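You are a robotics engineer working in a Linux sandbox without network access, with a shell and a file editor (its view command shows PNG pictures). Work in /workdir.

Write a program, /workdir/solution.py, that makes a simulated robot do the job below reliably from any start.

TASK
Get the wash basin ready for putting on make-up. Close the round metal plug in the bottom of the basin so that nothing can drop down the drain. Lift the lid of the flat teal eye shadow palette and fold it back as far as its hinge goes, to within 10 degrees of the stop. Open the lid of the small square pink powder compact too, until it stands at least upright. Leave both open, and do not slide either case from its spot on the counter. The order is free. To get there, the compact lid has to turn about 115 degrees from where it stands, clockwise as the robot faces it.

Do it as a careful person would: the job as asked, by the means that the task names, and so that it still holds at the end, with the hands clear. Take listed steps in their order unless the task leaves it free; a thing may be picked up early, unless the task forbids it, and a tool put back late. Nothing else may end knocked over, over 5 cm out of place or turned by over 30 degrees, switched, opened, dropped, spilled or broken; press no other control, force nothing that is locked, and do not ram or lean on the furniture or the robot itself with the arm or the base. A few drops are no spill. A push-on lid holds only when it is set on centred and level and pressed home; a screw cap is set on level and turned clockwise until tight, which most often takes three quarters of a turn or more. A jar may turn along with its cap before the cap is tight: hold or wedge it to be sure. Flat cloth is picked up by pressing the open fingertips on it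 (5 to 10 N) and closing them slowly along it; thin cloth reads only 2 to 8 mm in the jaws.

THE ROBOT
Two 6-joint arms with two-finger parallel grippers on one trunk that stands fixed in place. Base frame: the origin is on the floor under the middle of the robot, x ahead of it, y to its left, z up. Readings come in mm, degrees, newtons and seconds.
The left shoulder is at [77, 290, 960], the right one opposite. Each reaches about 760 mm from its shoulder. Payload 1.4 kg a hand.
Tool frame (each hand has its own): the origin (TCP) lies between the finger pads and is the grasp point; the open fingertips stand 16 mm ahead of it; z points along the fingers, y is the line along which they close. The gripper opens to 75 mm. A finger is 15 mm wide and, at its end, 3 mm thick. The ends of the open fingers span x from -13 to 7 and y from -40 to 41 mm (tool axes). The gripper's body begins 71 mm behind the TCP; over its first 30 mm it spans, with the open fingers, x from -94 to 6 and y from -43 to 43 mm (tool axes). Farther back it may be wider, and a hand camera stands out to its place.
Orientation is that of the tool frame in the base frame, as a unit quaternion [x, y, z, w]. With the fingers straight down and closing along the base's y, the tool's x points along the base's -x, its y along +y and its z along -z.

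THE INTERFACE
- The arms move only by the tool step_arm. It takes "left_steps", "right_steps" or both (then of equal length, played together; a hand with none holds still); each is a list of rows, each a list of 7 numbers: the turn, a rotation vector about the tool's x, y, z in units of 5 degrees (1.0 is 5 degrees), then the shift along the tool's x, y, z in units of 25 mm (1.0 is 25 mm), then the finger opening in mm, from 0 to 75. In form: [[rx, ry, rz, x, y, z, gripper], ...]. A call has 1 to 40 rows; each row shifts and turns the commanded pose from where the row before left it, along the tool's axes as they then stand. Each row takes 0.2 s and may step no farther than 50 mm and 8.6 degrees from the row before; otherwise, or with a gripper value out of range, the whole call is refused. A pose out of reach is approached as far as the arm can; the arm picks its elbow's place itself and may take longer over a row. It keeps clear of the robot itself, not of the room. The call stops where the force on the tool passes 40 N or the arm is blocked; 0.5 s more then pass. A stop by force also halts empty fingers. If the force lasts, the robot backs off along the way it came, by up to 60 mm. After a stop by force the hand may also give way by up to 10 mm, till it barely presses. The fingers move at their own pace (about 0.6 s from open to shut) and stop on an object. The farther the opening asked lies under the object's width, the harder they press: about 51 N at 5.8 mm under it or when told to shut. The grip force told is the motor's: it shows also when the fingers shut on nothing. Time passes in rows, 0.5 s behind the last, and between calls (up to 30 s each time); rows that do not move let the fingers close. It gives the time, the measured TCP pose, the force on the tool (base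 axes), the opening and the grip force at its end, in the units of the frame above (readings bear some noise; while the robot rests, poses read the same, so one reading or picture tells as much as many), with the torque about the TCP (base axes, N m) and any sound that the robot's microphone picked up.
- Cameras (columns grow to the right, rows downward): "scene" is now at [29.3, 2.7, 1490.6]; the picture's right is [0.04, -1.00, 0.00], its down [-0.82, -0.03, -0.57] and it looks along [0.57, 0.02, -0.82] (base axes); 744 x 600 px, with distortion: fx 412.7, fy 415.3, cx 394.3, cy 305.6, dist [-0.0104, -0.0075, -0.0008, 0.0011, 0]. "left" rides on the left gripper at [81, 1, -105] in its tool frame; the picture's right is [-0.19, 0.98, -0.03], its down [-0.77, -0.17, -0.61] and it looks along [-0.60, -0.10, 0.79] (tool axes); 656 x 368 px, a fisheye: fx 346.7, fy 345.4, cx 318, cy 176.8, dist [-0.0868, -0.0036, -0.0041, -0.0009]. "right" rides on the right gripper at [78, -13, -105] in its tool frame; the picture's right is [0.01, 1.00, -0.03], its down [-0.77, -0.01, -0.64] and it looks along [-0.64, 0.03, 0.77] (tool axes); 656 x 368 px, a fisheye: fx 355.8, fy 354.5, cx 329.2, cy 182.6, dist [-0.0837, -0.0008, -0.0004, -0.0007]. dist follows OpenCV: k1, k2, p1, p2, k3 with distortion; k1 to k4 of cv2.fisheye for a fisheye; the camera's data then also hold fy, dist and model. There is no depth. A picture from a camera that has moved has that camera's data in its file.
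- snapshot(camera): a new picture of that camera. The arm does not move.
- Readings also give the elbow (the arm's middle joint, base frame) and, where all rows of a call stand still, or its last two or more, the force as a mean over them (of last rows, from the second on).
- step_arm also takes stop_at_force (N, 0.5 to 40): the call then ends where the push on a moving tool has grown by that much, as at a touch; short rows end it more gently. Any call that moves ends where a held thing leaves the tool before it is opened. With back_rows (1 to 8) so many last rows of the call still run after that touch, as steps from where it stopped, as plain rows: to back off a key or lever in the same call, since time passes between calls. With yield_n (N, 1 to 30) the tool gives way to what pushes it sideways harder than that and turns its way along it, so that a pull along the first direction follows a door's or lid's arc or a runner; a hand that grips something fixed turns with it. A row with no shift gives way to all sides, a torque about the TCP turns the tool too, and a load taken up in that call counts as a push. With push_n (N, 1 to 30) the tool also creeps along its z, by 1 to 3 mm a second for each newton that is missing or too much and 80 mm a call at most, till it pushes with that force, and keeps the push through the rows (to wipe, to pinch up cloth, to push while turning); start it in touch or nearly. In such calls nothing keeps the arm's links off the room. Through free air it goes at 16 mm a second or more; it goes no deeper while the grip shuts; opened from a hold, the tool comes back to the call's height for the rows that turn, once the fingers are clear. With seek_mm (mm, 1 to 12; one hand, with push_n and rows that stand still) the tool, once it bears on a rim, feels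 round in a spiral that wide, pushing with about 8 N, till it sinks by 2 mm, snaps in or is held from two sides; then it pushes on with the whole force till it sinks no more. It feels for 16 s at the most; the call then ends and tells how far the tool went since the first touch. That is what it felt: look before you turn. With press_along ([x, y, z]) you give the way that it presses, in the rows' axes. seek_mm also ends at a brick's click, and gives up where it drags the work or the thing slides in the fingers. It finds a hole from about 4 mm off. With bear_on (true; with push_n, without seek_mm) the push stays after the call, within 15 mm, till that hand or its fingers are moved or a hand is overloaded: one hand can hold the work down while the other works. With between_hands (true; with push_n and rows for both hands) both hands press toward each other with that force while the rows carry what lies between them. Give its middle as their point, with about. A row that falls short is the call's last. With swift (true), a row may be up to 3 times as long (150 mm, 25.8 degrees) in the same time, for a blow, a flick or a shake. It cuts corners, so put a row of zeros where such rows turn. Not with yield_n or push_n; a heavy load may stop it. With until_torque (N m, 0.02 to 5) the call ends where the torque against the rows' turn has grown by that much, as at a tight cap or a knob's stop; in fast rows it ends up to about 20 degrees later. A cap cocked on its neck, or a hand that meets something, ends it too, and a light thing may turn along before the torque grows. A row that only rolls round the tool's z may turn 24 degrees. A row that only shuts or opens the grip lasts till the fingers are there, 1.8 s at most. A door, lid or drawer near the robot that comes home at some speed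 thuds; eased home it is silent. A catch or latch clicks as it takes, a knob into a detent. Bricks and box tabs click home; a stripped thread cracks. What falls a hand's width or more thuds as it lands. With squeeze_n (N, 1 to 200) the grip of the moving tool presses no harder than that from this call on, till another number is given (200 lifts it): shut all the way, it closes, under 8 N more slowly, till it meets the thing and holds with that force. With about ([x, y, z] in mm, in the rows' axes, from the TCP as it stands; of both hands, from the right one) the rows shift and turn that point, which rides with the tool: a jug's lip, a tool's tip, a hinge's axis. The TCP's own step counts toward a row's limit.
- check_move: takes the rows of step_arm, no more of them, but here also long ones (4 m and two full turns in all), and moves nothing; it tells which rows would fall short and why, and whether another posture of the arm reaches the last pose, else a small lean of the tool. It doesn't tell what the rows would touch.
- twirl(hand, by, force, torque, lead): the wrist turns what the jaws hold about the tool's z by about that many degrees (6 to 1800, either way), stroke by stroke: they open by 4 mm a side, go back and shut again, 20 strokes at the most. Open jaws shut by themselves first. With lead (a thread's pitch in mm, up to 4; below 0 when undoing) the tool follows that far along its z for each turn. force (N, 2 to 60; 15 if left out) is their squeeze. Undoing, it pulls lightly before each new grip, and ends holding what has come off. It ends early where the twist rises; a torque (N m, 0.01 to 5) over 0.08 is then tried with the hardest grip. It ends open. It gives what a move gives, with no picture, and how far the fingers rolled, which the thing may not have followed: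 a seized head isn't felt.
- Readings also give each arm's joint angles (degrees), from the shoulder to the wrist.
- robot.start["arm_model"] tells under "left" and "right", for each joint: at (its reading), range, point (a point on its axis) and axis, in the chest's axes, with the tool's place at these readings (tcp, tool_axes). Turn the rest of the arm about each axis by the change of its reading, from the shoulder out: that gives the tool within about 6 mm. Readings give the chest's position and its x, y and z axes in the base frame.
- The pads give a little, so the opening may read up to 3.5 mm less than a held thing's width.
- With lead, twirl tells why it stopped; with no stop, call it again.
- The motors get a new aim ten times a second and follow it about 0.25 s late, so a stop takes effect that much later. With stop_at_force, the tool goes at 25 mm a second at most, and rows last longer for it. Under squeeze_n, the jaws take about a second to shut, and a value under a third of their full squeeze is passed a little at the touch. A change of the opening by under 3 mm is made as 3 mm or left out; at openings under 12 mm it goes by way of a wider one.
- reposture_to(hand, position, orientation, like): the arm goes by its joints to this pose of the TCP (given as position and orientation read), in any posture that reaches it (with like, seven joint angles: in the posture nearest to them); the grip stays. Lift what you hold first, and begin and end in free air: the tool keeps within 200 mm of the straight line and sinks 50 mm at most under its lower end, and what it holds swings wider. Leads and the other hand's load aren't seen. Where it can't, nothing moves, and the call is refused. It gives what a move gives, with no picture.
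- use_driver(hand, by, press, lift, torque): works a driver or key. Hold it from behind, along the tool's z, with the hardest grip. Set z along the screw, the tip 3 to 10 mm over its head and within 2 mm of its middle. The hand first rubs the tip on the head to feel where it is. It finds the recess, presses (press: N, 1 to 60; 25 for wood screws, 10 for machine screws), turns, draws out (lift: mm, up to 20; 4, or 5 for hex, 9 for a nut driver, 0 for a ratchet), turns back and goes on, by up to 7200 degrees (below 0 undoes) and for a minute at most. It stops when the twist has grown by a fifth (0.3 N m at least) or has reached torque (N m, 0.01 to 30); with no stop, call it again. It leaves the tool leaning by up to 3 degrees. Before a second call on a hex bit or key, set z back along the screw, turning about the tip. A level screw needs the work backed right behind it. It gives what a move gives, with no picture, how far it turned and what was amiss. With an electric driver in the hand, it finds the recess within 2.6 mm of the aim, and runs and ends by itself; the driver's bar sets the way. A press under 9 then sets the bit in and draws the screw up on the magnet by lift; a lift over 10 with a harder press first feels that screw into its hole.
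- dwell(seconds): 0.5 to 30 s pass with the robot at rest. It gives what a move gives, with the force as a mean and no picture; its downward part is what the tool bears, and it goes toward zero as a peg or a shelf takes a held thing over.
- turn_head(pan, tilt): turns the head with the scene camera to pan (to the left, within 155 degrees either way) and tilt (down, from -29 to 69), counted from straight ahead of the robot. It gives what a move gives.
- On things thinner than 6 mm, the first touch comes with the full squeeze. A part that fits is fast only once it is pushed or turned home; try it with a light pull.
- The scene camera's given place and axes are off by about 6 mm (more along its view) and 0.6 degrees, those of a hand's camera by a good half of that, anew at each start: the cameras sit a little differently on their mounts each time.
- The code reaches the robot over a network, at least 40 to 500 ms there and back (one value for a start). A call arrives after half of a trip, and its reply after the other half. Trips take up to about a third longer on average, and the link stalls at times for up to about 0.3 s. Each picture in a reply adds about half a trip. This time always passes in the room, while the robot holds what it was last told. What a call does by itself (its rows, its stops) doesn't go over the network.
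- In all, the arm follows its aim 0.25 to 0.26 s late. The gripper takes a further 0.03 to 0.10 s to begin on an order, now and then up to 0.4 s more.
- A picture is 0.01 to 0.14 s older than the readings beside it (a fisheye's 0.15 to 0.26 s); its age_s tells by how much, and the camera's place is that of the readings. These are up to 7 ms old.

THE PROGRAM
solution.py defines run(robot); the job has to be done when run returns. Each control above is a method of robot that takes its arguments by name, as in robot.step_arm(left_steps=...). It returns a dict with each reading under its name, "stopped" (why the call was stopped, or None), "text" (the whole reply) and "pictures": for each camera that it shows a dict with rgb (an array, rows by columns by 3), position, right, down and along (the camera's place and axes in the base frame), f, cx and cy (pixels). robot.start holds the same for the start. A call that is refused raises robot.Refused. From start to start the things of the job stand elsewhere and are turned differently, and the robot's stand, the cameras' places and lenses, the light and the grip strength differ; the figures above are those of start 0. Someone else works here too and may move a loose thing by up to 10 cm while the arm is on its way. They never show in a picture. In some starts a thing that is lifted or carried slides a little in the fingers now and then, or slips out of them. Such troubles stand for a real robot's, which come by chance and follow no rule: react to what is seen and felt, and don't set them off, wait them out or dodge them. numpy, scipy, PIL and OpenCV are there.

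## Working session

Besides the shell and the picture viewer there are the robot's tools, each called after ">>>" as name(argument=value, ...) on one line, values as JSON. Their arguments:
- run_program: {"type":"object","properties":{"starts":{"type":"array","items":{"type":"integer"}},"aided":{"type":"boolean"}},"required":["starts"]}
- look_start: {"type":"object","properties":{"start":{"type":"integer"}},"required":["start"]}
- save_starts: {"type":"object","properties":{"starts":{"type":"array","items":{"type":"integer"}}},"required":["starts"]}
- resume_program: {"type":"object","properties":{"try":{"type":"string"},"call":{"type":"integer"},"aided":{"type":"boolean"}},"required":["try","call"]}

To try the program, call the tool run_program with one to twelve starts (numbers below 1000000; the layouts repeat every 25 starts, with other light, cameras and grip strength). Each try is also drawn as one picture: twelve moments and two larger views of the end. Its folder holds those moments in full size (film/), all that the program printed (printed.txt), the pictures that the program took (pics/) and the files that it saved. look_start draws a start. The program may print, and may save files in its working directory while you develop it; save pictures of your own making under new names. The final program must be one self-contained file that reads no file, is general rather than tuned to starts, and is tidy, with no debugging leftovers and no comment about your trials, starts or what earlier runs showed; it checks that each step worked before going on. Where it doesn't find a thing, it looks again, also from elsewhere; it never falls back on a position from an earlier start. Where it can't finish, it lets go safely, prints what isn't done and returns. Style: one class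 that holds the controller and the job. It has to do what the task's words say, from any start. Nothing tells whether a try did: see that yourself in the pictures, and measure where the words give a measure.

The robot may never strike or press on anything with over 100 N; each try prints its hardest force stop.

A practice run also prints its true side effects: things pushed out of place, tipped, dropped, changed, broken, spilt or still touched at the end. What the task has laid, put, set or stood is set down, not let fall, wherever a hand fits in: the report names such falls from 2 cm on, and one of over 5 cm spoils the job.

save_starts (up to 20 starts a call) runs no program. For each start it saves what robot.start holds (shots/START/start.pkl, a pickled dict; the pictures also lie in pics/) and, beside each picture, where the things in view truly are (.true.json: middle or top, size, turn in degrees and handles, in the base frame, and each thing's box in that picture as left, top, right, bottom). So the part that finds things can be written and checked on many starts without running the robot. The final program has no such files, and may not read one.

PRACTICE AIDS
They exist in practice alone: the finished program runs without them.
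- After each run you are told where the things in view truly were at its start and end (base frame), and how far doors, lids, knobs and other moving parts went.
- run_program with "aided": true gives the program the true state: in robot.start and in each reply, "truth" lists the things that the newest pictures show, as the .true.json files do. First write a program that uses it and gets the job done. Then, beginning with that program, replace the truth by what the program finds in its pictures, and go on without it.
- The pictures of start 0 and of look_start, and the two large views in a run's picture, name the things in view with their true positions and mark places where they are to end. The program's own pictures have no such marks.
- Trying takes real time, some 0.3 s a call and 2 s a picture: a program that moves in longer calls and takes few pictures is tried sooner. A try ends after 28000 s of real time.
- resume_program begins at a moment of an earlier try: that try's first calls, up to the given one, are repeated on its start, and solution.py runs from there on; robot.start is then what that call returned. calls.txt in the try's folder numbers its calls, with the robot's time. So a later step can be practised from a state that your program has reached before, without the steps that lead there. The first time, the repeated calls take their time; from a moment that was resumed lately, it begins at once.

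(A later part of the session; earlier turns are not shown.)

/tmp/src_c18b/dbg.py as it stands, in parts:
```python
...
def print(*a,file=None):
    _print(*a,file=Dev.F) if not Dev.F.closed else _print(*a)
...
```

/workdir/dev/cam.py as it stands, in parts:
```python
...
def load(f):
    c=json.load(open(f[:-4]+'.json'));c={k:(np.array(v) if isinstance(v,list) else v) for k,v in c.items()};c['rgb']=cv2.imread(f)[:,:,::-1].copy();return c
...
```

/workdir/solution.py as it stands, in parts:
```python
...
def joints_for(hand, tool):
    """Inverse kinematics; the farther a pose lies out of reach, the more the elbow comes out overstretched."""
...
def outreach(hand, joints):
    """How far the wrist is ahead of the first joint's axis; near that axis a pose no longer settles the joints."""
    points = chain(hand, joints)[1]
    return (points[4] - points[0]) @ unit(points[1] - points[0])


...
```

```bash
cd /workdir; grep "^189 \|^190 \|^22[4-7] " runs/119_start336/track.txt | cut -c1-200; sed -n '/MARK palette/,/^224/p' runs/119_start336/track.txt | grep -v " sup " | cut -c1-110; python - <<'E'
import pickle,sys,numpy as np
from solution import *
np.set_printoptions(precision=0,suppress=True,linewidth=200)
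L=pickle.load(open('runs/119_start336/log.pkl','rb'))['log']
for l in L:
    if 186<=l['n']<=193 or 218<=l['n']<=229: print(l['n'],l['t'],l['h'],l['tool'][:3,3],'q',l['q'],'ik',joints_for(l['h'],l['tool']),round(outreach(l['h'],l['q'])),l['g'],l['stop'])
print()
L=pickle.load(open('runs/119_start337/log.pkl','rb'))['log']
for l in L:
    if 189<=l['n']<=194: print(l['n'],l['t'],l['h'],l['tool'][:3,3],'q',l['q'],round(outreach(l['h'],l['q'])),l['g'],l['stop'])
E
```

```text
189 TEXT left hand out of reach, approached as far as the arm can: row 6 (row 6: joint 4 at its end (1 is at the shoulder); short by 5.0 mm and 0.0 degrees)
190 TEXT left hand out of reach, approached as far as the arm can: row 2 (row 2: joint 4 at its end (1 is at the shoulder); short by 10.0 mm and 0.0 degrees)
224 TEXT stopped in row 7 (left hand): the arm was blocked; the commanded pose is now the measured one
225 r sup 0.68 k0.970 L0 [-17.9   0.1   4.6] y [ 1 57  0] 66.9 -0.0
226 TEXT left hand out of reach, approached as far as the arm can: row 2 (row 2: joint 3, 4 at its end (1 is at the shoulder); short by 6.0 mm and 6.0 degrees)
227 TEXT left hand out of reach, approached as far as the arm can: row 5 (row 5: joint 3 at its end (1 is at the shoulder); short by 4.0 mm and 3.0 degrees)
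MARK palette 136 292.7
AT [0. 0.] 0.0 true -0 off [0. 0. 0.] yaw 0
  PLAN 44 cost 36 [-19.  34.] to [-10. -22.] 15.0
AT [0. 0.] 0.0 true -0 off [0. 0. 0.] yaw 0
  PLAN -49 cost 24 [50. 34.] to [-11. -18.] -25.0
TAKE palette left [52.9 -0.1  8.9] [-13.9   6.9 -98.8] score -7.0
189 TEXT left hand out of reach, approached as far as the arm can: row 6 (row 6: joint 4 at its end (1 is at t
190 TEXT left hand out of reach, approached as far as the arm can: row 2 (row 2: joint 4 at its end (1 is at t
MARK up190 190 435.1
SETTING (0, 0, -1) 119 25
TAKE palette right [-18.   -0.    5.1] [-55.9   1.   82.9] score 25.0
224 TEXT stopped in row 7 (left hand): the arm was blocked; the commanded pose is now the measured one
MARK palette 267 588.6
272 TEXT left hand out of reach, approached as far as the arm can: row 2 (row 2: joint 3 at its end (1 is at t
275 TEXT left hand out of reach, approached as far as the arm can: row 2 (row 2: joint 3 at its end (1 is at t
278 TEXT left hand out of reach, approached as far as the arm can: row 2 (row 2: joint 3 at its end (1 is at t
279 TEXT left hand out of reach, approached as far as the arm can: row 2 (row 2: joint 3 at its end (1 is at t
280 TEXT left hand out of reach, approached as far as the arm can: row 2 (row 2: joint 3 at its end (1 is at t
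Trying again: opening the palette, as the left arm was stopped on its way.
MARK palette 280 605.7
285 TEXT left hand out of reach, approached as far as the arm can: row 2 (row 2: joint 3 at its end (1 is at t
288 TEXT left hand out of reach, approached as far as the arm can: row 2 (row 2: joint 3 at its end (1 is at t
291 TEXT left hand out of reach, approached as far as the arm can: row 3 (row 3: joint 3 at its end (1 is at t
292 TEXT left hand out of reach, approached as far as the arm can: row 2 (row 2: joint 3 at its end (1 is at t
293 TEXT left hand out of reach, approached as far as the arm can: row 2 (row 2: joint 3 at its end (1 is at t
Not done: opening the palette, as the left arm was stopped on its way.
298 TEXT left hand out of reach, approached as far as the arm can: row 2 (row 2: joint 3 at its end (1 is at t
301 TEXT left hand out of reach, approached as far as the arm can: row 2 (row 2: joint 3 at its end (1 is at t
304 TEXT left hand out of reach, approached as far as the arm can: row 2 (row 2: joint 3 at its end (1 is at t
305 TEXT left hand out of reach, approached as far as the arm can: row 2 (row 2: joint 3 at its end (1 is at t
306 TEXT left hand out of reach, approached as far as the arm can: row 3 (row 3: joint 3 at its end (1 is at t
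Trying again: putting the shut palette straight, as the left arm was stopped on its way.
311 TEXT left hand out of reach, approached as far as the arm can: row 2 (row 2: joint 3 at its end (1 is at t
314 TEXT left hand out of reach, approached as far as the arm can: row 2 (row 2: joint 3 at its end (1 is at t
317 TEXT left hand out of reach, approached as far as the arm can: row 2 (row 2: joint 3 at its end (1 is at t
318 TEXT left hand out of reach, approached as far as the arm can: row 3 (row 3: joint 3 at its end (1 is at t
319 TEXT left hand out of reach, approached as far as the arm can: row 3 (row 3: joint 3 at its end (1 is at t
Trying again: putting the shut palette straight, as the left arm was stopped on its way.
324 TEXT left hand out of reach, approached as far as the arm can: row 2 (row 2: joint 3 at its end (1 is at t
327 TEXT left hand out of reach, approached as far as the arm can: row 2 (row 2: joint 3 at its end (1 is at t
330 TEXT left hand out of reach, approached as far as the arm can: row 2 (row 2: joint 3 at its end (1 is at t
331 TEXT left hand out of reach, approached as far as the arm can: row 2 (row 2: joint 3 at its end (1 is at t
332 TEXT left hand out of reach, approached as far as the arm can: row 2 (row 2: joint 3 at its end (1 is at t
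Not done: putting the shut palette straight, as the left arm was stopped on its way.
186 429.1 left [484. 638. 830.] q [-42.  72.  26.  80.  93. 102.] ik [-42.  72.  25.  81.  93. 102.] 524 67.5 None
187 430.7 left [483. 637. 830.] q [-42.  72.  26.  80.  93. 102.] ik [-42.  71.  26.  80.  93. 102.] 524 67.2 None
189 433.6 left [483. 638. 858.] q [-42.  73.  16.  87.  93. 102.] ik [-42.  76.  11.  90.  93. 102.] 521 67.2 out of reach
190 435.1 left [482. 637. 868.] q [-42.  72.  15.  89.  93. 102.] ik [-42.  72.  15.  89.  93. 102.] 519 67.2 out of reach
191 436.5 right [ 355. -176. 1355.] q [ 13. -32.  98.   8.  70.  -0.] ik [ 13. -32.  98.   8.  70.  -0.] 153 75.0 None
218 497.7 right [ 483.    5. 1209.] q [ 28.   4. 108. -37.  55. -37.] ik [ 28.   4. 108. -37.  55. -37.] 361 75.0 None
220 500.8 right [ 482.    6. 1209.] q [ 28.   4. 108. -37.  55. -37.] ik [ 28.   4. 108. -37.  55. -37.] 361 67.5 None
221 502.1 right [ 482.    6. 1209.] q [ 28.   4. 108. -37.  55. -37.] ik [ 28.   4. 108. -37.  55. -37.] 361 66.9 None
223 504.8 left [ 424.    7. 1246.] q [19. 44.  2. 89. 40. 80.] ik [19. 33. 25. 77. 40. 80.] 395 75.0 None
224 507.7 left [ 415.   44. 1290.] q [15. 38.  3. 89. 40. 82.] ik [15. 28. 24. 78. 40. 82.] 357 75.0 stopped in row 7 (left hand): the arm was blocked; the commanded pose is now the measured one
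226 512.2 left [ 412.   49. 1296.] q [15. 37.  2. 88. 42. 76.] ik [15. 26. 25. 76. 42. 76.] 348 75.0 out of reach
227 514.2 left [ 407.   71. 1327.] q [14. 31.  4. 80. 49. 57.] ik [14. 20. 25. 70. 49. 57.] 310 75.0 out of reach
228 515.9 left [ 405.   89. 1351.] q [14. 28.  2. 77. 53. 45.] ik [14. 16. 26. 64. 53. 45.] 284 75.0 out of reach
229 517.2 left [ 405.   88. 1351.] q [14. 28.  2. 77. 53. 45.] ik [14. 16. 27. 64. 53. 45.] 284 75.0 None

189 313.3 left [641. 258. 817.] q [  7.  72.  30.  55. 106.  27.] 552 71.5 None
190 314.6 left [641. 259. 817.] q [  7.  72.  30.  55. 106.  27.] 552 71.0 None
192 316.9 left [638. 259. 849.] q [  7.  74.  18.  65. 106.  27.] 550 71.0 out of reach
193 318.2 left [626. 257. 858.] q [  7.  73.  17.  69. 106.  27.] 545 71.0 None
194 319.2 right [ 352. -180. 1356.] q [ 11. -32.  98.   9.  68.   0.] 149 74.8 None
```

```bash
cd /workdir; ls; wc -l src/*.py solution.py; cat src/mk; ls runs | tail -15
```

```text
dev
pics
runs
shots
solution.py
src
start0
   173 src/a_head.py
   370 src/b_view.py
   190 src/b_ways.py
   271 src/c_robot.py
    99 src/d_job.py
    99 src/dbg.py
   386 src/e_case.py
    65 src/f_plug.py
     5 src/final.py
   232 src/g_run.py
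  1785 solution.py
  3675 total
#!/bin/sh
# mk job [run mark]
cd /workdir; python src/final.py /tmp/final.py; cat /tmp/final.py src/dbg.py dev/$1.py > solution.py
[ -n "$2" ] && python - $2 $3 <<'P'
import sys,glob,pickle
d=glob.glob('/workdir/runs/%s*'%sys.argv[1])[0]
t,s=pickle.load(open(d+'/log.pkl','rb'))['marks'][sys.argv[2]]
open('/workdir/solution.py','a').write('\nRESUME=%r\nFROM=%r\n'%(s,sys.argv[2]))
print(d,'call',[l.split()[0] for l in open(d+'/calls.txt') if l.split()[0].isdigit() and abs(float(l.split()[1])-t)<.06])
P
python dev/lint.py solution.py; exit 0
118_start323
118_start325
118_start73
119_start333
119_start334
119_start335
119_start336
119_start337
119_start338
119_start339
119_start340
119_start343
119_start344
119_start48
119_start73
```

```bash
cd /workdir; cat src/a_head.py src/c_robot.py
```

```text
"""Closes the basin's plug and opens the eye shadow palette and the powder compact.

Lengths are in mm, angles in degrees, poses are 4 x 4 matrices. A case's frame lies in the middle
of its underside: x along the hinge, y toward the tab, z up.
"""
from functools import cache
from itertools import accumulate, product
from types import SimpleNamespace

import cv2
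import numpy as np
from scipy.optimize import least_squares
from scipy.spatial.transform import Rotation

X, Y, Z = np.eye(3)
ORIGIN = np.zeros(3)

# The robot.
HANDS = ("left", "right")
OTHER = {"left": "right", "right": "left"}
MIRROR = {"left": -1, "right": 1}
JOINT_RANGE = np.array([[-148, 173], [-88, 118], [2, 175], [-88, 88], [2, 178], [-118, 118]], float)
STRAIGHT_ELBOW = 13.8
JOINT_PLAY = np.array([0.17, 0.75, 0.18, 0.1, 0.06, 0.15])  # half the dead band that friction makes
JOINT_STIFFNESS = np.array([80, 80, 80, 10, 10, 10]) * 1000.0  # N mm per radian
MOST_LEAD = np.array([1.8, 2.6, 3, 2.8, 2, 2])
PARKED = np.array([12, -32, 97, 10, 70, 0.0])
TIP, EYE = np.array([0, 0, 16.0]), np.array([85, 0, -108.0])
# Spheres (x, y, z, radius) round the gripper's body, the wrist and the camera, in the tool frame.
HAND_SPHERES = np.array([[x, y, z, 14] for x, z in ((-76, -72), (-8, -48), (-16, -76)) for y in (-46, 46)]
                        + [[-44, 0, -122, 32], [-44, 0, -166, 42], [42, 0, -112, 16], [*EYE, 22]], float)
FINGER_SPHERES = np.array([[x, y, z, r] for x, z, r in ((-3, 2, 14), (-22, -32, 24)) for y in (-38, 38)], float)
SHUT_FINGERS = np.array([[x, y * (3 + back / 10), 16 - back]
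                         for back in range(0, 40, 2) for x in (6, -5 - 0.92 * back) for y in (-1, 1)])
FINGER_SHAPE = np.array([[6, 0, 16], [-5, 0, 16], [-85, 0, -71], [6, 0, -71.0]])
BODY_CORNERS = np.array([[6, -43, -71], [6, 43, -71.0]])
WRIST_TO_TOOL = np.array([[0, 0, 1, 166.3], [0, 1, 0, 0], [-1, 0, 0, -44], [0, 0, 0, 1]])

# The cases at their nominal size.
CASE_SIZE = {"palette": (130, 70), "compact": (60, 55)}
SHADED_RIM = {"palette": 1.033, "compact": 1.0}  # from afar, the dark sides hardly count to the size
BASE_TOP, HINGE_HEIGHT, LID_TOP, TAB_LENGTH = 11, 11.7, 19, 3
NEARLY_SHUT, AJAR, STOP = 18, 60, 115  # angles of a lid
OPEN_ENOUGH = {"palette": 108, "compact": 94}
TIPPED = 4  # how far an open case leans back as it is set down
TIGHT = 73.2  # from this span on, the open jaws go over a case only when they are square to it
DRAG_RADIUS = 50  # how far from the palette's middle the counter's friction acts

# How far a case's place, turn and lid may be from where they are expected.
FAR = np.diag([15, 15, 15, 4, 4, 4, 5])
NEAR = np.diag([4, 4, 4, 1.5, 1.5, 1.5, 1.5])
AT_REST = np.diag([4, 4, 4, 0.5, 0.5, 0.7, 1.5])
ON_COUNTER = np.diag([12, 12, 0, 0, 0, 6, 5])

# The wash stand.
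USUAL_COUNTER_HEIGHT, PLUG_DEPTH, PLUG_TRAVEL, FLANGE_RADIUS, CAP_RADIUS = 800, 113, 14, 28.3, 17.9
BOWL_MIDDLE, BOWL_RIM = np.array([[-22, 10], [155, 225]])  # from the plug; the half axes
BOWL_SIDE, SIDE_WALL = 210, 346  # to the left of the plug


# ---- geometry

def changed(thing, **news):
    return SimpleNamespace(**{**vars(thing), **news})


def unit(v):
    return np.asarray(v, float) / np.linalg.norm(v, axis=-1, keepdims=True)


def pose(position=ORIGIN, rotation=np.eye(3)):
    result = np.eye(4)
    result[:3, :3], result[:3, 3] = rotation, position
    return result


def turn(axis, degrees, about=ORIGIN):
    rotation = Rotation.from_rotvec(unit(axis) * np.radians(degrees)).as_matrix()
    return pose(about - rotation @ about, rotation)


def axes(z, x):
    """Rotation with this z axis and an x axis as near as can be to the one given."""
    z = unit(z)
    x = unit(x - z * (x @ z))
    return np.column_stack([x, np.cross(z, x), z])


def apply(frame, points):
    return np.asarray(points, float) @ frame[:3, :3].T + frame[:3, 3]


def inverse(frame):
    return pose(-frame[:3, :3].T @ frame[:3, 3], frame[:3, :3].T)


def twist(frame):
    """The rotation vector of a pose, in degrees."""
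    return np.degrees(Rotation.from_matrix(frame[:3, :3]).as_rotvec())


def nudge(x, about=ORIGIN):
    """Pose that turns by the rotation vector x[3:6] about a point and shifts by x[:3]."""
    rotation = Rotation.from_rotvec(np.radians(x[3:6])).as_matrix()
    return pose(x[:3] + about - rotation @ about, rotation)


def spin(index, radians):
    """Rotation about the x, y or z axis."""
    c, s = np.cos(radians), np.sin(radians)
    i, j = (index + 1) % 3, (index + 2) % 3
    result = np.eye(3)
    result[i, i], result[j, j], result[j, i], result[i, j] = c, c, s, -s
    return result


def from_box(points, low, high):
    return np.linalg.norm(np.maximum(0, np.maximum(np.subtract(low, points), points - high)), axis=-1)


def sphere_gap(first, second):
    return (np.linalg.norm(first[0][:, None] - second[0], axis=-1) - first[1][:, None] - second[1]).min()


# ---- the arms

def shoulder(hand):
    return np.array([60, -300 * MIRROR[hand], 960.0])


def chain(hand, joints):
    """Forward kinematics: the tool's pose, and a point on and the axis of each joint."""
    s, q = MIRROR[hand], np.radians(joints)
    links = (([0, 0, 0], 2, s, 0), ([20, 0, 0], 1, 1, 0), ([0, 0, 264], 1, 1, np.pi / 2),
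             ([245, 0, 60], 1, 1, 0), ([74, 0, 0], 2, -s, np.pi / 2), ([0, 0, 0], 0, s, 0))
    point, rotation, points, directions = shoulder(hand), np.eye(3), [], []
    for angle, (offset, index, sign, zero) in zip(q, links):
        point = point + rotation @ offset
        points.append(point)
        directions.append(sign * rotation[:, index])
        rotation = rotation @ spin(index, sign * (angle - zero))
    return pose(point, rotation) @ WRIST_TO_TOOL, np.array(points), np.array(directions)


def joints_for(hand, tool):
    """Inverse kinematics; the farther a pose lies out of reach, the more the elbow comes out overstretched."""
    s, wrist = MIRROR[hand], tool @ inverse(WRIST_TO_TOOL)
    w = wrist[:3, 3] - shoulder(hand)
    yaw = np.arctan2(w[1], w[0])
    local = spin(2, -yaw) @ wrist[:3, :3]
    pitch, swing = np.arctan2(-local[2, 0], local[0, 0]), np.arcsin(np.clip(local[1, 0], -1, 1))
    rest = (spin(1, pitch) @ spin(2, swing)).T @ local
    out, up = np.hypot(w[0], w[1]) - 20 - 74 * np.cos(pitch), w[2] + 74 * np.sin(pitch)
    upper, fore = 264, np.hypot(245, 60)
    cosine = (out ** 2 + up ** 2 - upper ** 2 - fore ** 2) / (2 * upper * fore)
    bend = np.arccos(max(cosine, -1)) if cosine < 1 else -min(np.arccosh(cosine), 1.5)
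    lift = np.arctan2(out, up) - np.arctan2(fore * np.sin(bend), upper + fore * np.cos(bend))
    elbow = bend + np.arctan2(60, 245)
    return np.degrees([s * yaw, lift, elbow, pitch - lift - elbow + np.pi / 2, np.pi / 2 - s * swing,
                       s * np.arctan2(rest[2, 1], rest[1, 1])])


def outreach(hand, joints):
    """How far the wrist is ahead of the first joint's axis; near that axis a pose no longer settles the joints."""
    points = chain(hand, joints)[1]
    return (points[4] - points[0]) @ unit(points[1] - points[0])


def jacobian(hand, joints, point):
    """Motion of a tool point (mm per radian) and turn of the tool, for each joint."""
    tool, points, directions = chain(hand, joints)
    return np.vstack([np.cross(directions, apply(tool, point) - points).T, directions.T])



class Basin:
    """The controller and the job."""

    def __init__(self, robot):
        self.robot = robot
        self.state = dict(robot.start)
        self.aim = {hand: self.tool(hand) for hand in HANDS}
        self.opening = {hand: 75.0 for hand in HANDS}
        self.way = {hand: np.zeros(6) for hand in HANDS}  # the sense in which each joint has last turned
        self.mount = {}  # by hand: the camera's pose in the tool frame
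        self.held = {}  # by hand: the case that it holds, in the tool frame
        self.exits = {}  # by hand: the way out for fingers that are at a case
        self.at_corner = None  # the tool's pose as it took the palette by a corner
        self.seen = self.first_view = self.untouched = self.room = None
        self.bottle_front = 20  # how far behind the plug the soap bottle may begin
        self.homes = {}  # by kind: the case before it was first touched
        self.lids = {}  # by kind: how far the case on the counter is open
        self.slipped = []  # points of the palette's rim where a push has failed
        self.tries_left = 0
        self.chance = np.random.default_rng(0)

    # ---- readings

    def tool(self, hand):
        return pose(self.state[hand + "_position"], Rotation.from_quat(self.state[hand + "_orientation"]).as_matrix())

    def joints(self, hand):
        read = np.delete(self.state[hand + "_joint angles"], 2)
        return read + np.clip(joints_for(hand, self.tool(hand)) - read, -0.3, 0.3) / 3

    def width(self, hand):
        return self.state[hand + "_gripper_width"]

    def lag(self, hand):
        """How far each joint stays behind its aim."""
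        return joints_for(hand, self.aim[hand]) - self.joints(hand)

    def check_holds(self):
        lost = [self.held.pop(hand) for hand, held in list(self.held.items()) if self.width(hand) < 0.6 * held.width]
        if lost:
            raise RuntimeError(f"the {lost[0].kind} has slipped from a hand")

    def look(self, name):
        self.state.update(self.robot.snapshot(camera=name))
        shot = self.state["pictures"][name]
        u, _, v = np.linalg.svd(np.column_stack([shot["right"], shot["down"], shot["along"]]))
        camera = self.tool(name) @ self.mount[name] if name in self.mount else pose(shot["position"], u @ v)
        matrix = np.array([[shot["f"], 0, shot["cx"]], [0, shot["fy"], shot["cy"]], [0, 0, 1]])
        self.seen = SimpleNamespace(rgb=np.asarray(shot["rgb"], np.float32), camera=camera, matrix=matrix,
                                    dist=np.array(shot["dist"], float), fisheye=shot["model"] == "fisheye")
        return self.seen

    # ---- motion

    def follow(self, paths, **options):
        """Plays a list of poses for each hand named. Returns why it stopped early, or None."""
        count = max(len(path) for path in paths.values())
        for first in range(0, count, 40):
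            steps, aims = {}, {}
            for hand, path in paths.items():
                aims[hand], steps[hand + "_steps"] = self.aim[hand], []
                for index in range(first, min(count, first + 40)):
                    target = path[min(index, len(path) - 1)]
                    change = inverse(aims[hand]) @ target
                    row = np.r_[twist(change) / 5, change[:3, 3] / 25, self.opening[hand]]
                    steps[hand + "_steps"].append(row.tolist())
                    turned = joints_for(hand, target) - joints_for(hand, aims[hand])
                    aims[hand], self.way[hand] = target, np.clip(self.way[hand] + turned / JOINT_PLAY, -1, 1)
            self.state.update(self.robot.step_arm(**steps, **options))
            self.aim.update(aims)
            reason = self.state["stopped"] or ("out of reach" if "out of reach" in self.state["text"] else None)
            if reason:
                self.aim.update({hand: self.tool(hand) for hand in paths})
            self.check_holds()
            if reason:
                return reason
        return None

    def line(self, hand, *targets, mm=25, degrees=6):
        """Poses on straight lines from the hand's aim through the targets."""
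        start, path = self.aim[hand], []
        for target in targets:
            shift, spun = target[:3, 3] - start[:3, 3], twist(target @ inverse(start))
            count = int(max(np.linalg.norm(shift) / mm, np.linalg.norm(spun) / degrees)) + 1
            path += [nudge(np.r_[shift, spun] * step / count, start[:3, 3]) @ start for step in range(1, count + 1)]
            start = target
        return path

    def sweep(self, hand, *postures):
        """Poses that take the joints evenly from the hand's aim through the postures."""
        start, path = joints_for(hand, self.aim[hand]), []
        for posture in postures:
            count = int(np.abs(posture - start).max() / 5) + 1
            path += [chain(hand, q)[0] for q in np.linspace(start, posture, count + 1)[1:]]
            start = posture
        return self.line(hand, *path, mm=48, degrees=8.4)

    def move(self, hand, *targets, mm=25, degrees=6, **options):
        return self.follow({hand: self.line(hand, *targets, mm=mm, degrees=degrees)}, **options)

    def grip(self, hand, opening, **options):
        self.opening[hand] = float(opening)
        self.follow({hand: [self.aim[hand]] * 2}, **options)
        return self.width(hand)

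    def open_wide(self, hand):
        """Shuts and opens the empty jaws until they go to their very end, which they don't do every time."""
        for _ in range(7):
            if self.width(hand) > 74.85:
                return
            self.grip(hand, 0)
            self.grip(hand, 75)

    @staticmethod
    def loaded(hand, tool, force):
        """The aim at which the soft arm, staying in this pose, exerts a force with its fingertips."""
        q = joints_for(hand, tool)
        return chain(hand, q + np.degrees(force @ jacobian(hand, q, TIP)[:3] / JOINT_STIFFNESS))[0]

    def press_on(self, hand, force):
        """Pushes with the fingertips for a moment. A hand that holds the work pushes back."""
        shares = np.r_[np.linspace(0, 1, 9), 1, 1, np.linspace(1, 0.15, 6)]
        forces = {hand: force, **{holder: -force for holder in self.held}}
        self.follow({side: [self.loaded(side, self.aim[side], share * forces[side]) for share in shares]
                     for side in forces})

    def settle(self, hand, target, point=TIP, tries=4, within=1.5, mm=8, **guard):
        """Brings a tool point to its place in the target pose, leaving the last millimetres to the light joints."""
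        goal, wanted = apply(target, point), self.posture(hand, target, point)
        for _ in range(tries):
            q, here = self.joints(hand), apply(self.tool(hand), point)
            change = wanted - q
            miss = np.linalg.norm(goal - here)
            coarse = miss > 9 or abs(change[1:4].sum()) > 3.5 or np.abs(change[[0, 4, 5]]).max() > 4
            change *= np.abs(change) > ([0.35, 0.5, 0, 0, 0, 0.4] if coarse else [0.5, 90, 90, 90, 0, 0.6])
            rest = goal - here - apply(chain(hand, q + change)[0], point) + apply(chain(hand, q)[0], point)
            light = np.radians(jacobian(hand, q + change, point)[:3]) * [0, 0, 1, 1, 1, 0]
            change += light.T @ np.linalg.solve(light @ light.T + 0.3 * np.eye(3),
                                                rest - 0.3 * (not coarse) * (goal - here))
            lead = self.lag(hand) + JOINT_PLAY * (np.sign(change) - self.way[hand]) * (np.abs(change) > 0.5)
            lead = np.clip(lead, -MOST_LEAD, MOST_LEAD)
            count = int(max(miss / mm, np.abs(change).max() / 4)) + 1
            postures = [q + lead + change * min(1, step / count) for step in range(1, count + 2)]
            eased = postures[-1] - JOINT_PLAY * np.eye(6)[1] * (np.sign(change[1]) or self.way[hand][1])
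            path = [chain(hand, posture)[0] for posture in postures + [eased, eased]]
            if (self.move(hand, *path, mm=45, **guard) and not guard) or "leant" in self.state["text"]:
                raise RuntimeError(f"the {hand} arm is in something's way")
            if np.linalg.norm(apply(self.tool(hand), point) - goal) < within:
                return

    # ---- planning

    @staticmethod
    def spheres(hand, posture):
        """Centres and radii of spheres that cover the arm down to the gripper's body."""
        tool, points, directions = chain(hand, posture)
        motor = apply(pose(points[4], axes(-MIRROR[hand] * directions[4], directions[3])),
                      list(product((-17, 17), (-17, 17), [81])))
        centres = np.vstack([apply(tool, HAND_SPHERES[:, :3]), motor, np.linspace(points[2], points[3], 5)])
        return centres, np.r_[HAND_SPHERES[:, 3], [16] * 4, 50, [42] * 4]

    def room_gap(self, points):
        """Distance of points from the robot's table, the walls and the fittings behind the bowl."""
        p = apply(inverse(self.room), points)
        taps = from_box(p, [60, -115, 0], [220, 60, 95])
        shelf = from_box(p, [135, -270, 215], [220, -85, 440])
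        bottle = from_box(p, [self.bottle_front, -250, 0], [220, -155, 185])
        switches = from_box(p, [-290, 315, 360], [-190, 340, 440])
        door_frame = from_box(p, [-400, 331, -800], [-315, 340, 1200])
        table = from_box(points, [-200, -520, 880], [200, 520, 922])
        wall = 340 - p[:, 1] + np.maximum(0, -450 - p[:, 0])
        return np.min([wall, 205 - p[:, 0], taps, shelf, bottle, switches, door_frame, table], axis=0)

    def clearance(self, hand, posture, misread=ORIGIN):
        """The arm's distance from the room; the counter, whose height is seen best, counts as 15 mm lower."""
        centres, radii = self.spheres(hand, posture)
        centres = centres - misread
        p = apply(inverse(self.room), centres)
        p[:, 2] += bowl_depth(p[:, :2])
        counter = from_box(p, [-240, -285, -800], [220, 340, 0])
        return (np.minimum(self.room_gap(centres), 15 + np.where(counter > 0, counter, p[:, 2])) - radii).min()

    @staticmethod
    def slack(posture):
        """Degrees left to the nearest joint limit, or millimetres to the stretched arm."""
        bend = posture[2] - STRAIGHT_ELBOW
        return min((posture - JOINT_RANGE[:, 0]).min(), (JOINT_RANGE[:, 1] - posture).min(), bend * abs(bend) / 51)

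    def posture(self, hand, target, point=TIP):
        """The joints for a pose. Where it is just out of reach, the tool tilts about a point."""
        def tilted(x):
            return joints_for(hand, target @ nudge(np.r_[ORIGIN, x * [0.25, 1, 0.25]], point))

        x = least_squares(lambda x: np.r_[x / 5, max(0, 5 - self.slack(tilted(x)))], ORIGIN).x
        if self.slack(tilted(x)) < 1 or np.linalg.norm(x) > 30:
            raise RuntimeError("a pose is out of reach")
        return tilted(x)

    def aside(self, hand, target):
        """A pose in free air, shifted as far as it takes to keep the arm clear of the room."""
        def crowding(shift):
            return np.r_[shift / 8, max(0, 25 - self.clearance(hand, joints_for(hand, pose(shift) @ target)))]

        return pose(least_squares(crowding, ORIGIN).x) @ target

    def viewpoints(self, hand, target, distance=230):
        """Postures from which the hand's camera sees a point, the best first."""
        found = []
        choices = product(range(0, 360, 20), (40, 50, 60, 70), (-60, -30, 0, 30, 60), (0, 60))
        for azimuth, elevation, roll, more in choices:
            sight = spin(2, np.radians(azimuth)) @ spin(1, np.radians(elevation)) @ X
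            rotation = axes(sight, -Z) @ spin(2, np.radians(roll)) @ spin(1, np.radians(45))
            posture = joints_for(hand, pose(target - (distance + more) * sight - rotation @ EYE, rotation))
            if self.slack(posture) > 6 and (gap := self.clearance(hand, posture)) > 35:
                found.append((0.15 * (abs(roll) + more) + 0.05 * abs(posture[5]) - elevation - min(gap, 60), posture))
        return [posture for _, posture in sorted(found, key=lambda item: item[0])]

    def tip_spheres(self, hand, posture):
        """Centres and radii of spheres that cover the fingers and what they hold."""
        balls = np.vstack([FINGER_SPHERES] + ([case_spheres(self.held[hand])] if hand in self.held else []))
        return apply(chain(hand, posture)[0], balls[:, :3]), balls[:, 3]

    def route(self, hand, goal):
        """Postures that lead to a goal, by a detour where the room or the other arm is in the way."""
        def parts(side, posture):
            return [np.concatenate(both) for both in zip(self.spheres(side, posture), self.tip_spheres(side, posture))]

        def margins(posture):
            centres, radii = self.tip_spheres(hand, posture)
            free = (np.minimum(self.room_gap(centres), centres[:, 2] - self.room[2, 3] - 70) - radii).min()
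            upright = (chain(hand, posture)[0] @ held.frame)[2, 2] if held and held.grip.part == "faces" else 1
            apart = sphere_gap(parts(hand, posture), other)
            return self.clearance(hand, posture), free, apart, 40 + 50 * upright, outreach(hand, posture) - 40

        def risk(stations):
            gaps = np.array([margins(q) for a, b in zip(stations, stations[1:]) for q in np.linspace(a, b, 10)])
            strides = np.repeat(np.abs(np.diff(stations, axis=0)).max(1), 10) / 9
            gone = np.cumsum(strides * (np.arange(len(gaps)) % 10 > 0))[:, None]
            wanted = np.minimum(np.minimum(gaps[0] + 0.5 * gone, gaps[-1] + 0.5 * (gone[-1] - gone)), 40)
            return (wanted - gaps).max()

        held, other = self.held.get(hand), parts(OTHER[hand], self.joints(OTHER[hand]))
        best, least = np.linspace(self.joints(hand), goal, 4), np.inf
        for attempt in range(250):
            trial = best.copy()
            if attempt:
                size, scatter = self.chance.uniform(), self.chance.normal(0, 14, (2, 6))
                trial[1:3] += size * (scatter + self.chance.uniform(0, 0.4) * (PARKED - best[1:3]))
                trial[1:3] = np.clip(trial[1:3], JOINT_RANGE[:, 0] + [14, 14, 25, 14, 14, 14], JOINT_RANGE[:, 1] - 14)
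            cost = risk(trial)
            if cost < least - 1:
                best, least = trial, cost
            if least < 4:
                break
        return best[1:]

    def travel(self, hand, goal):
        for _ in range(3):
            if np.abs(goal - self.joints(hand)).max() < 2:
                return
            reason = self.follow({hand: self.sweep(hand, *self.route(hand, goal))})
            if reason and "force" in reason:
                break
            if not reason:
                # In free air a large lag can only mean that the aim on record has drifted from the robot's own.
                lead = np.clip(self.lag(hand), -MOST_LEAD / 2, MOST_LEAD / 2)
                self.aim[hand] = chain(hand, self.joints(hand) + lead)[0]
                return
        raise RuntimeError(f"the {hand} arm was stopped on its way")
```

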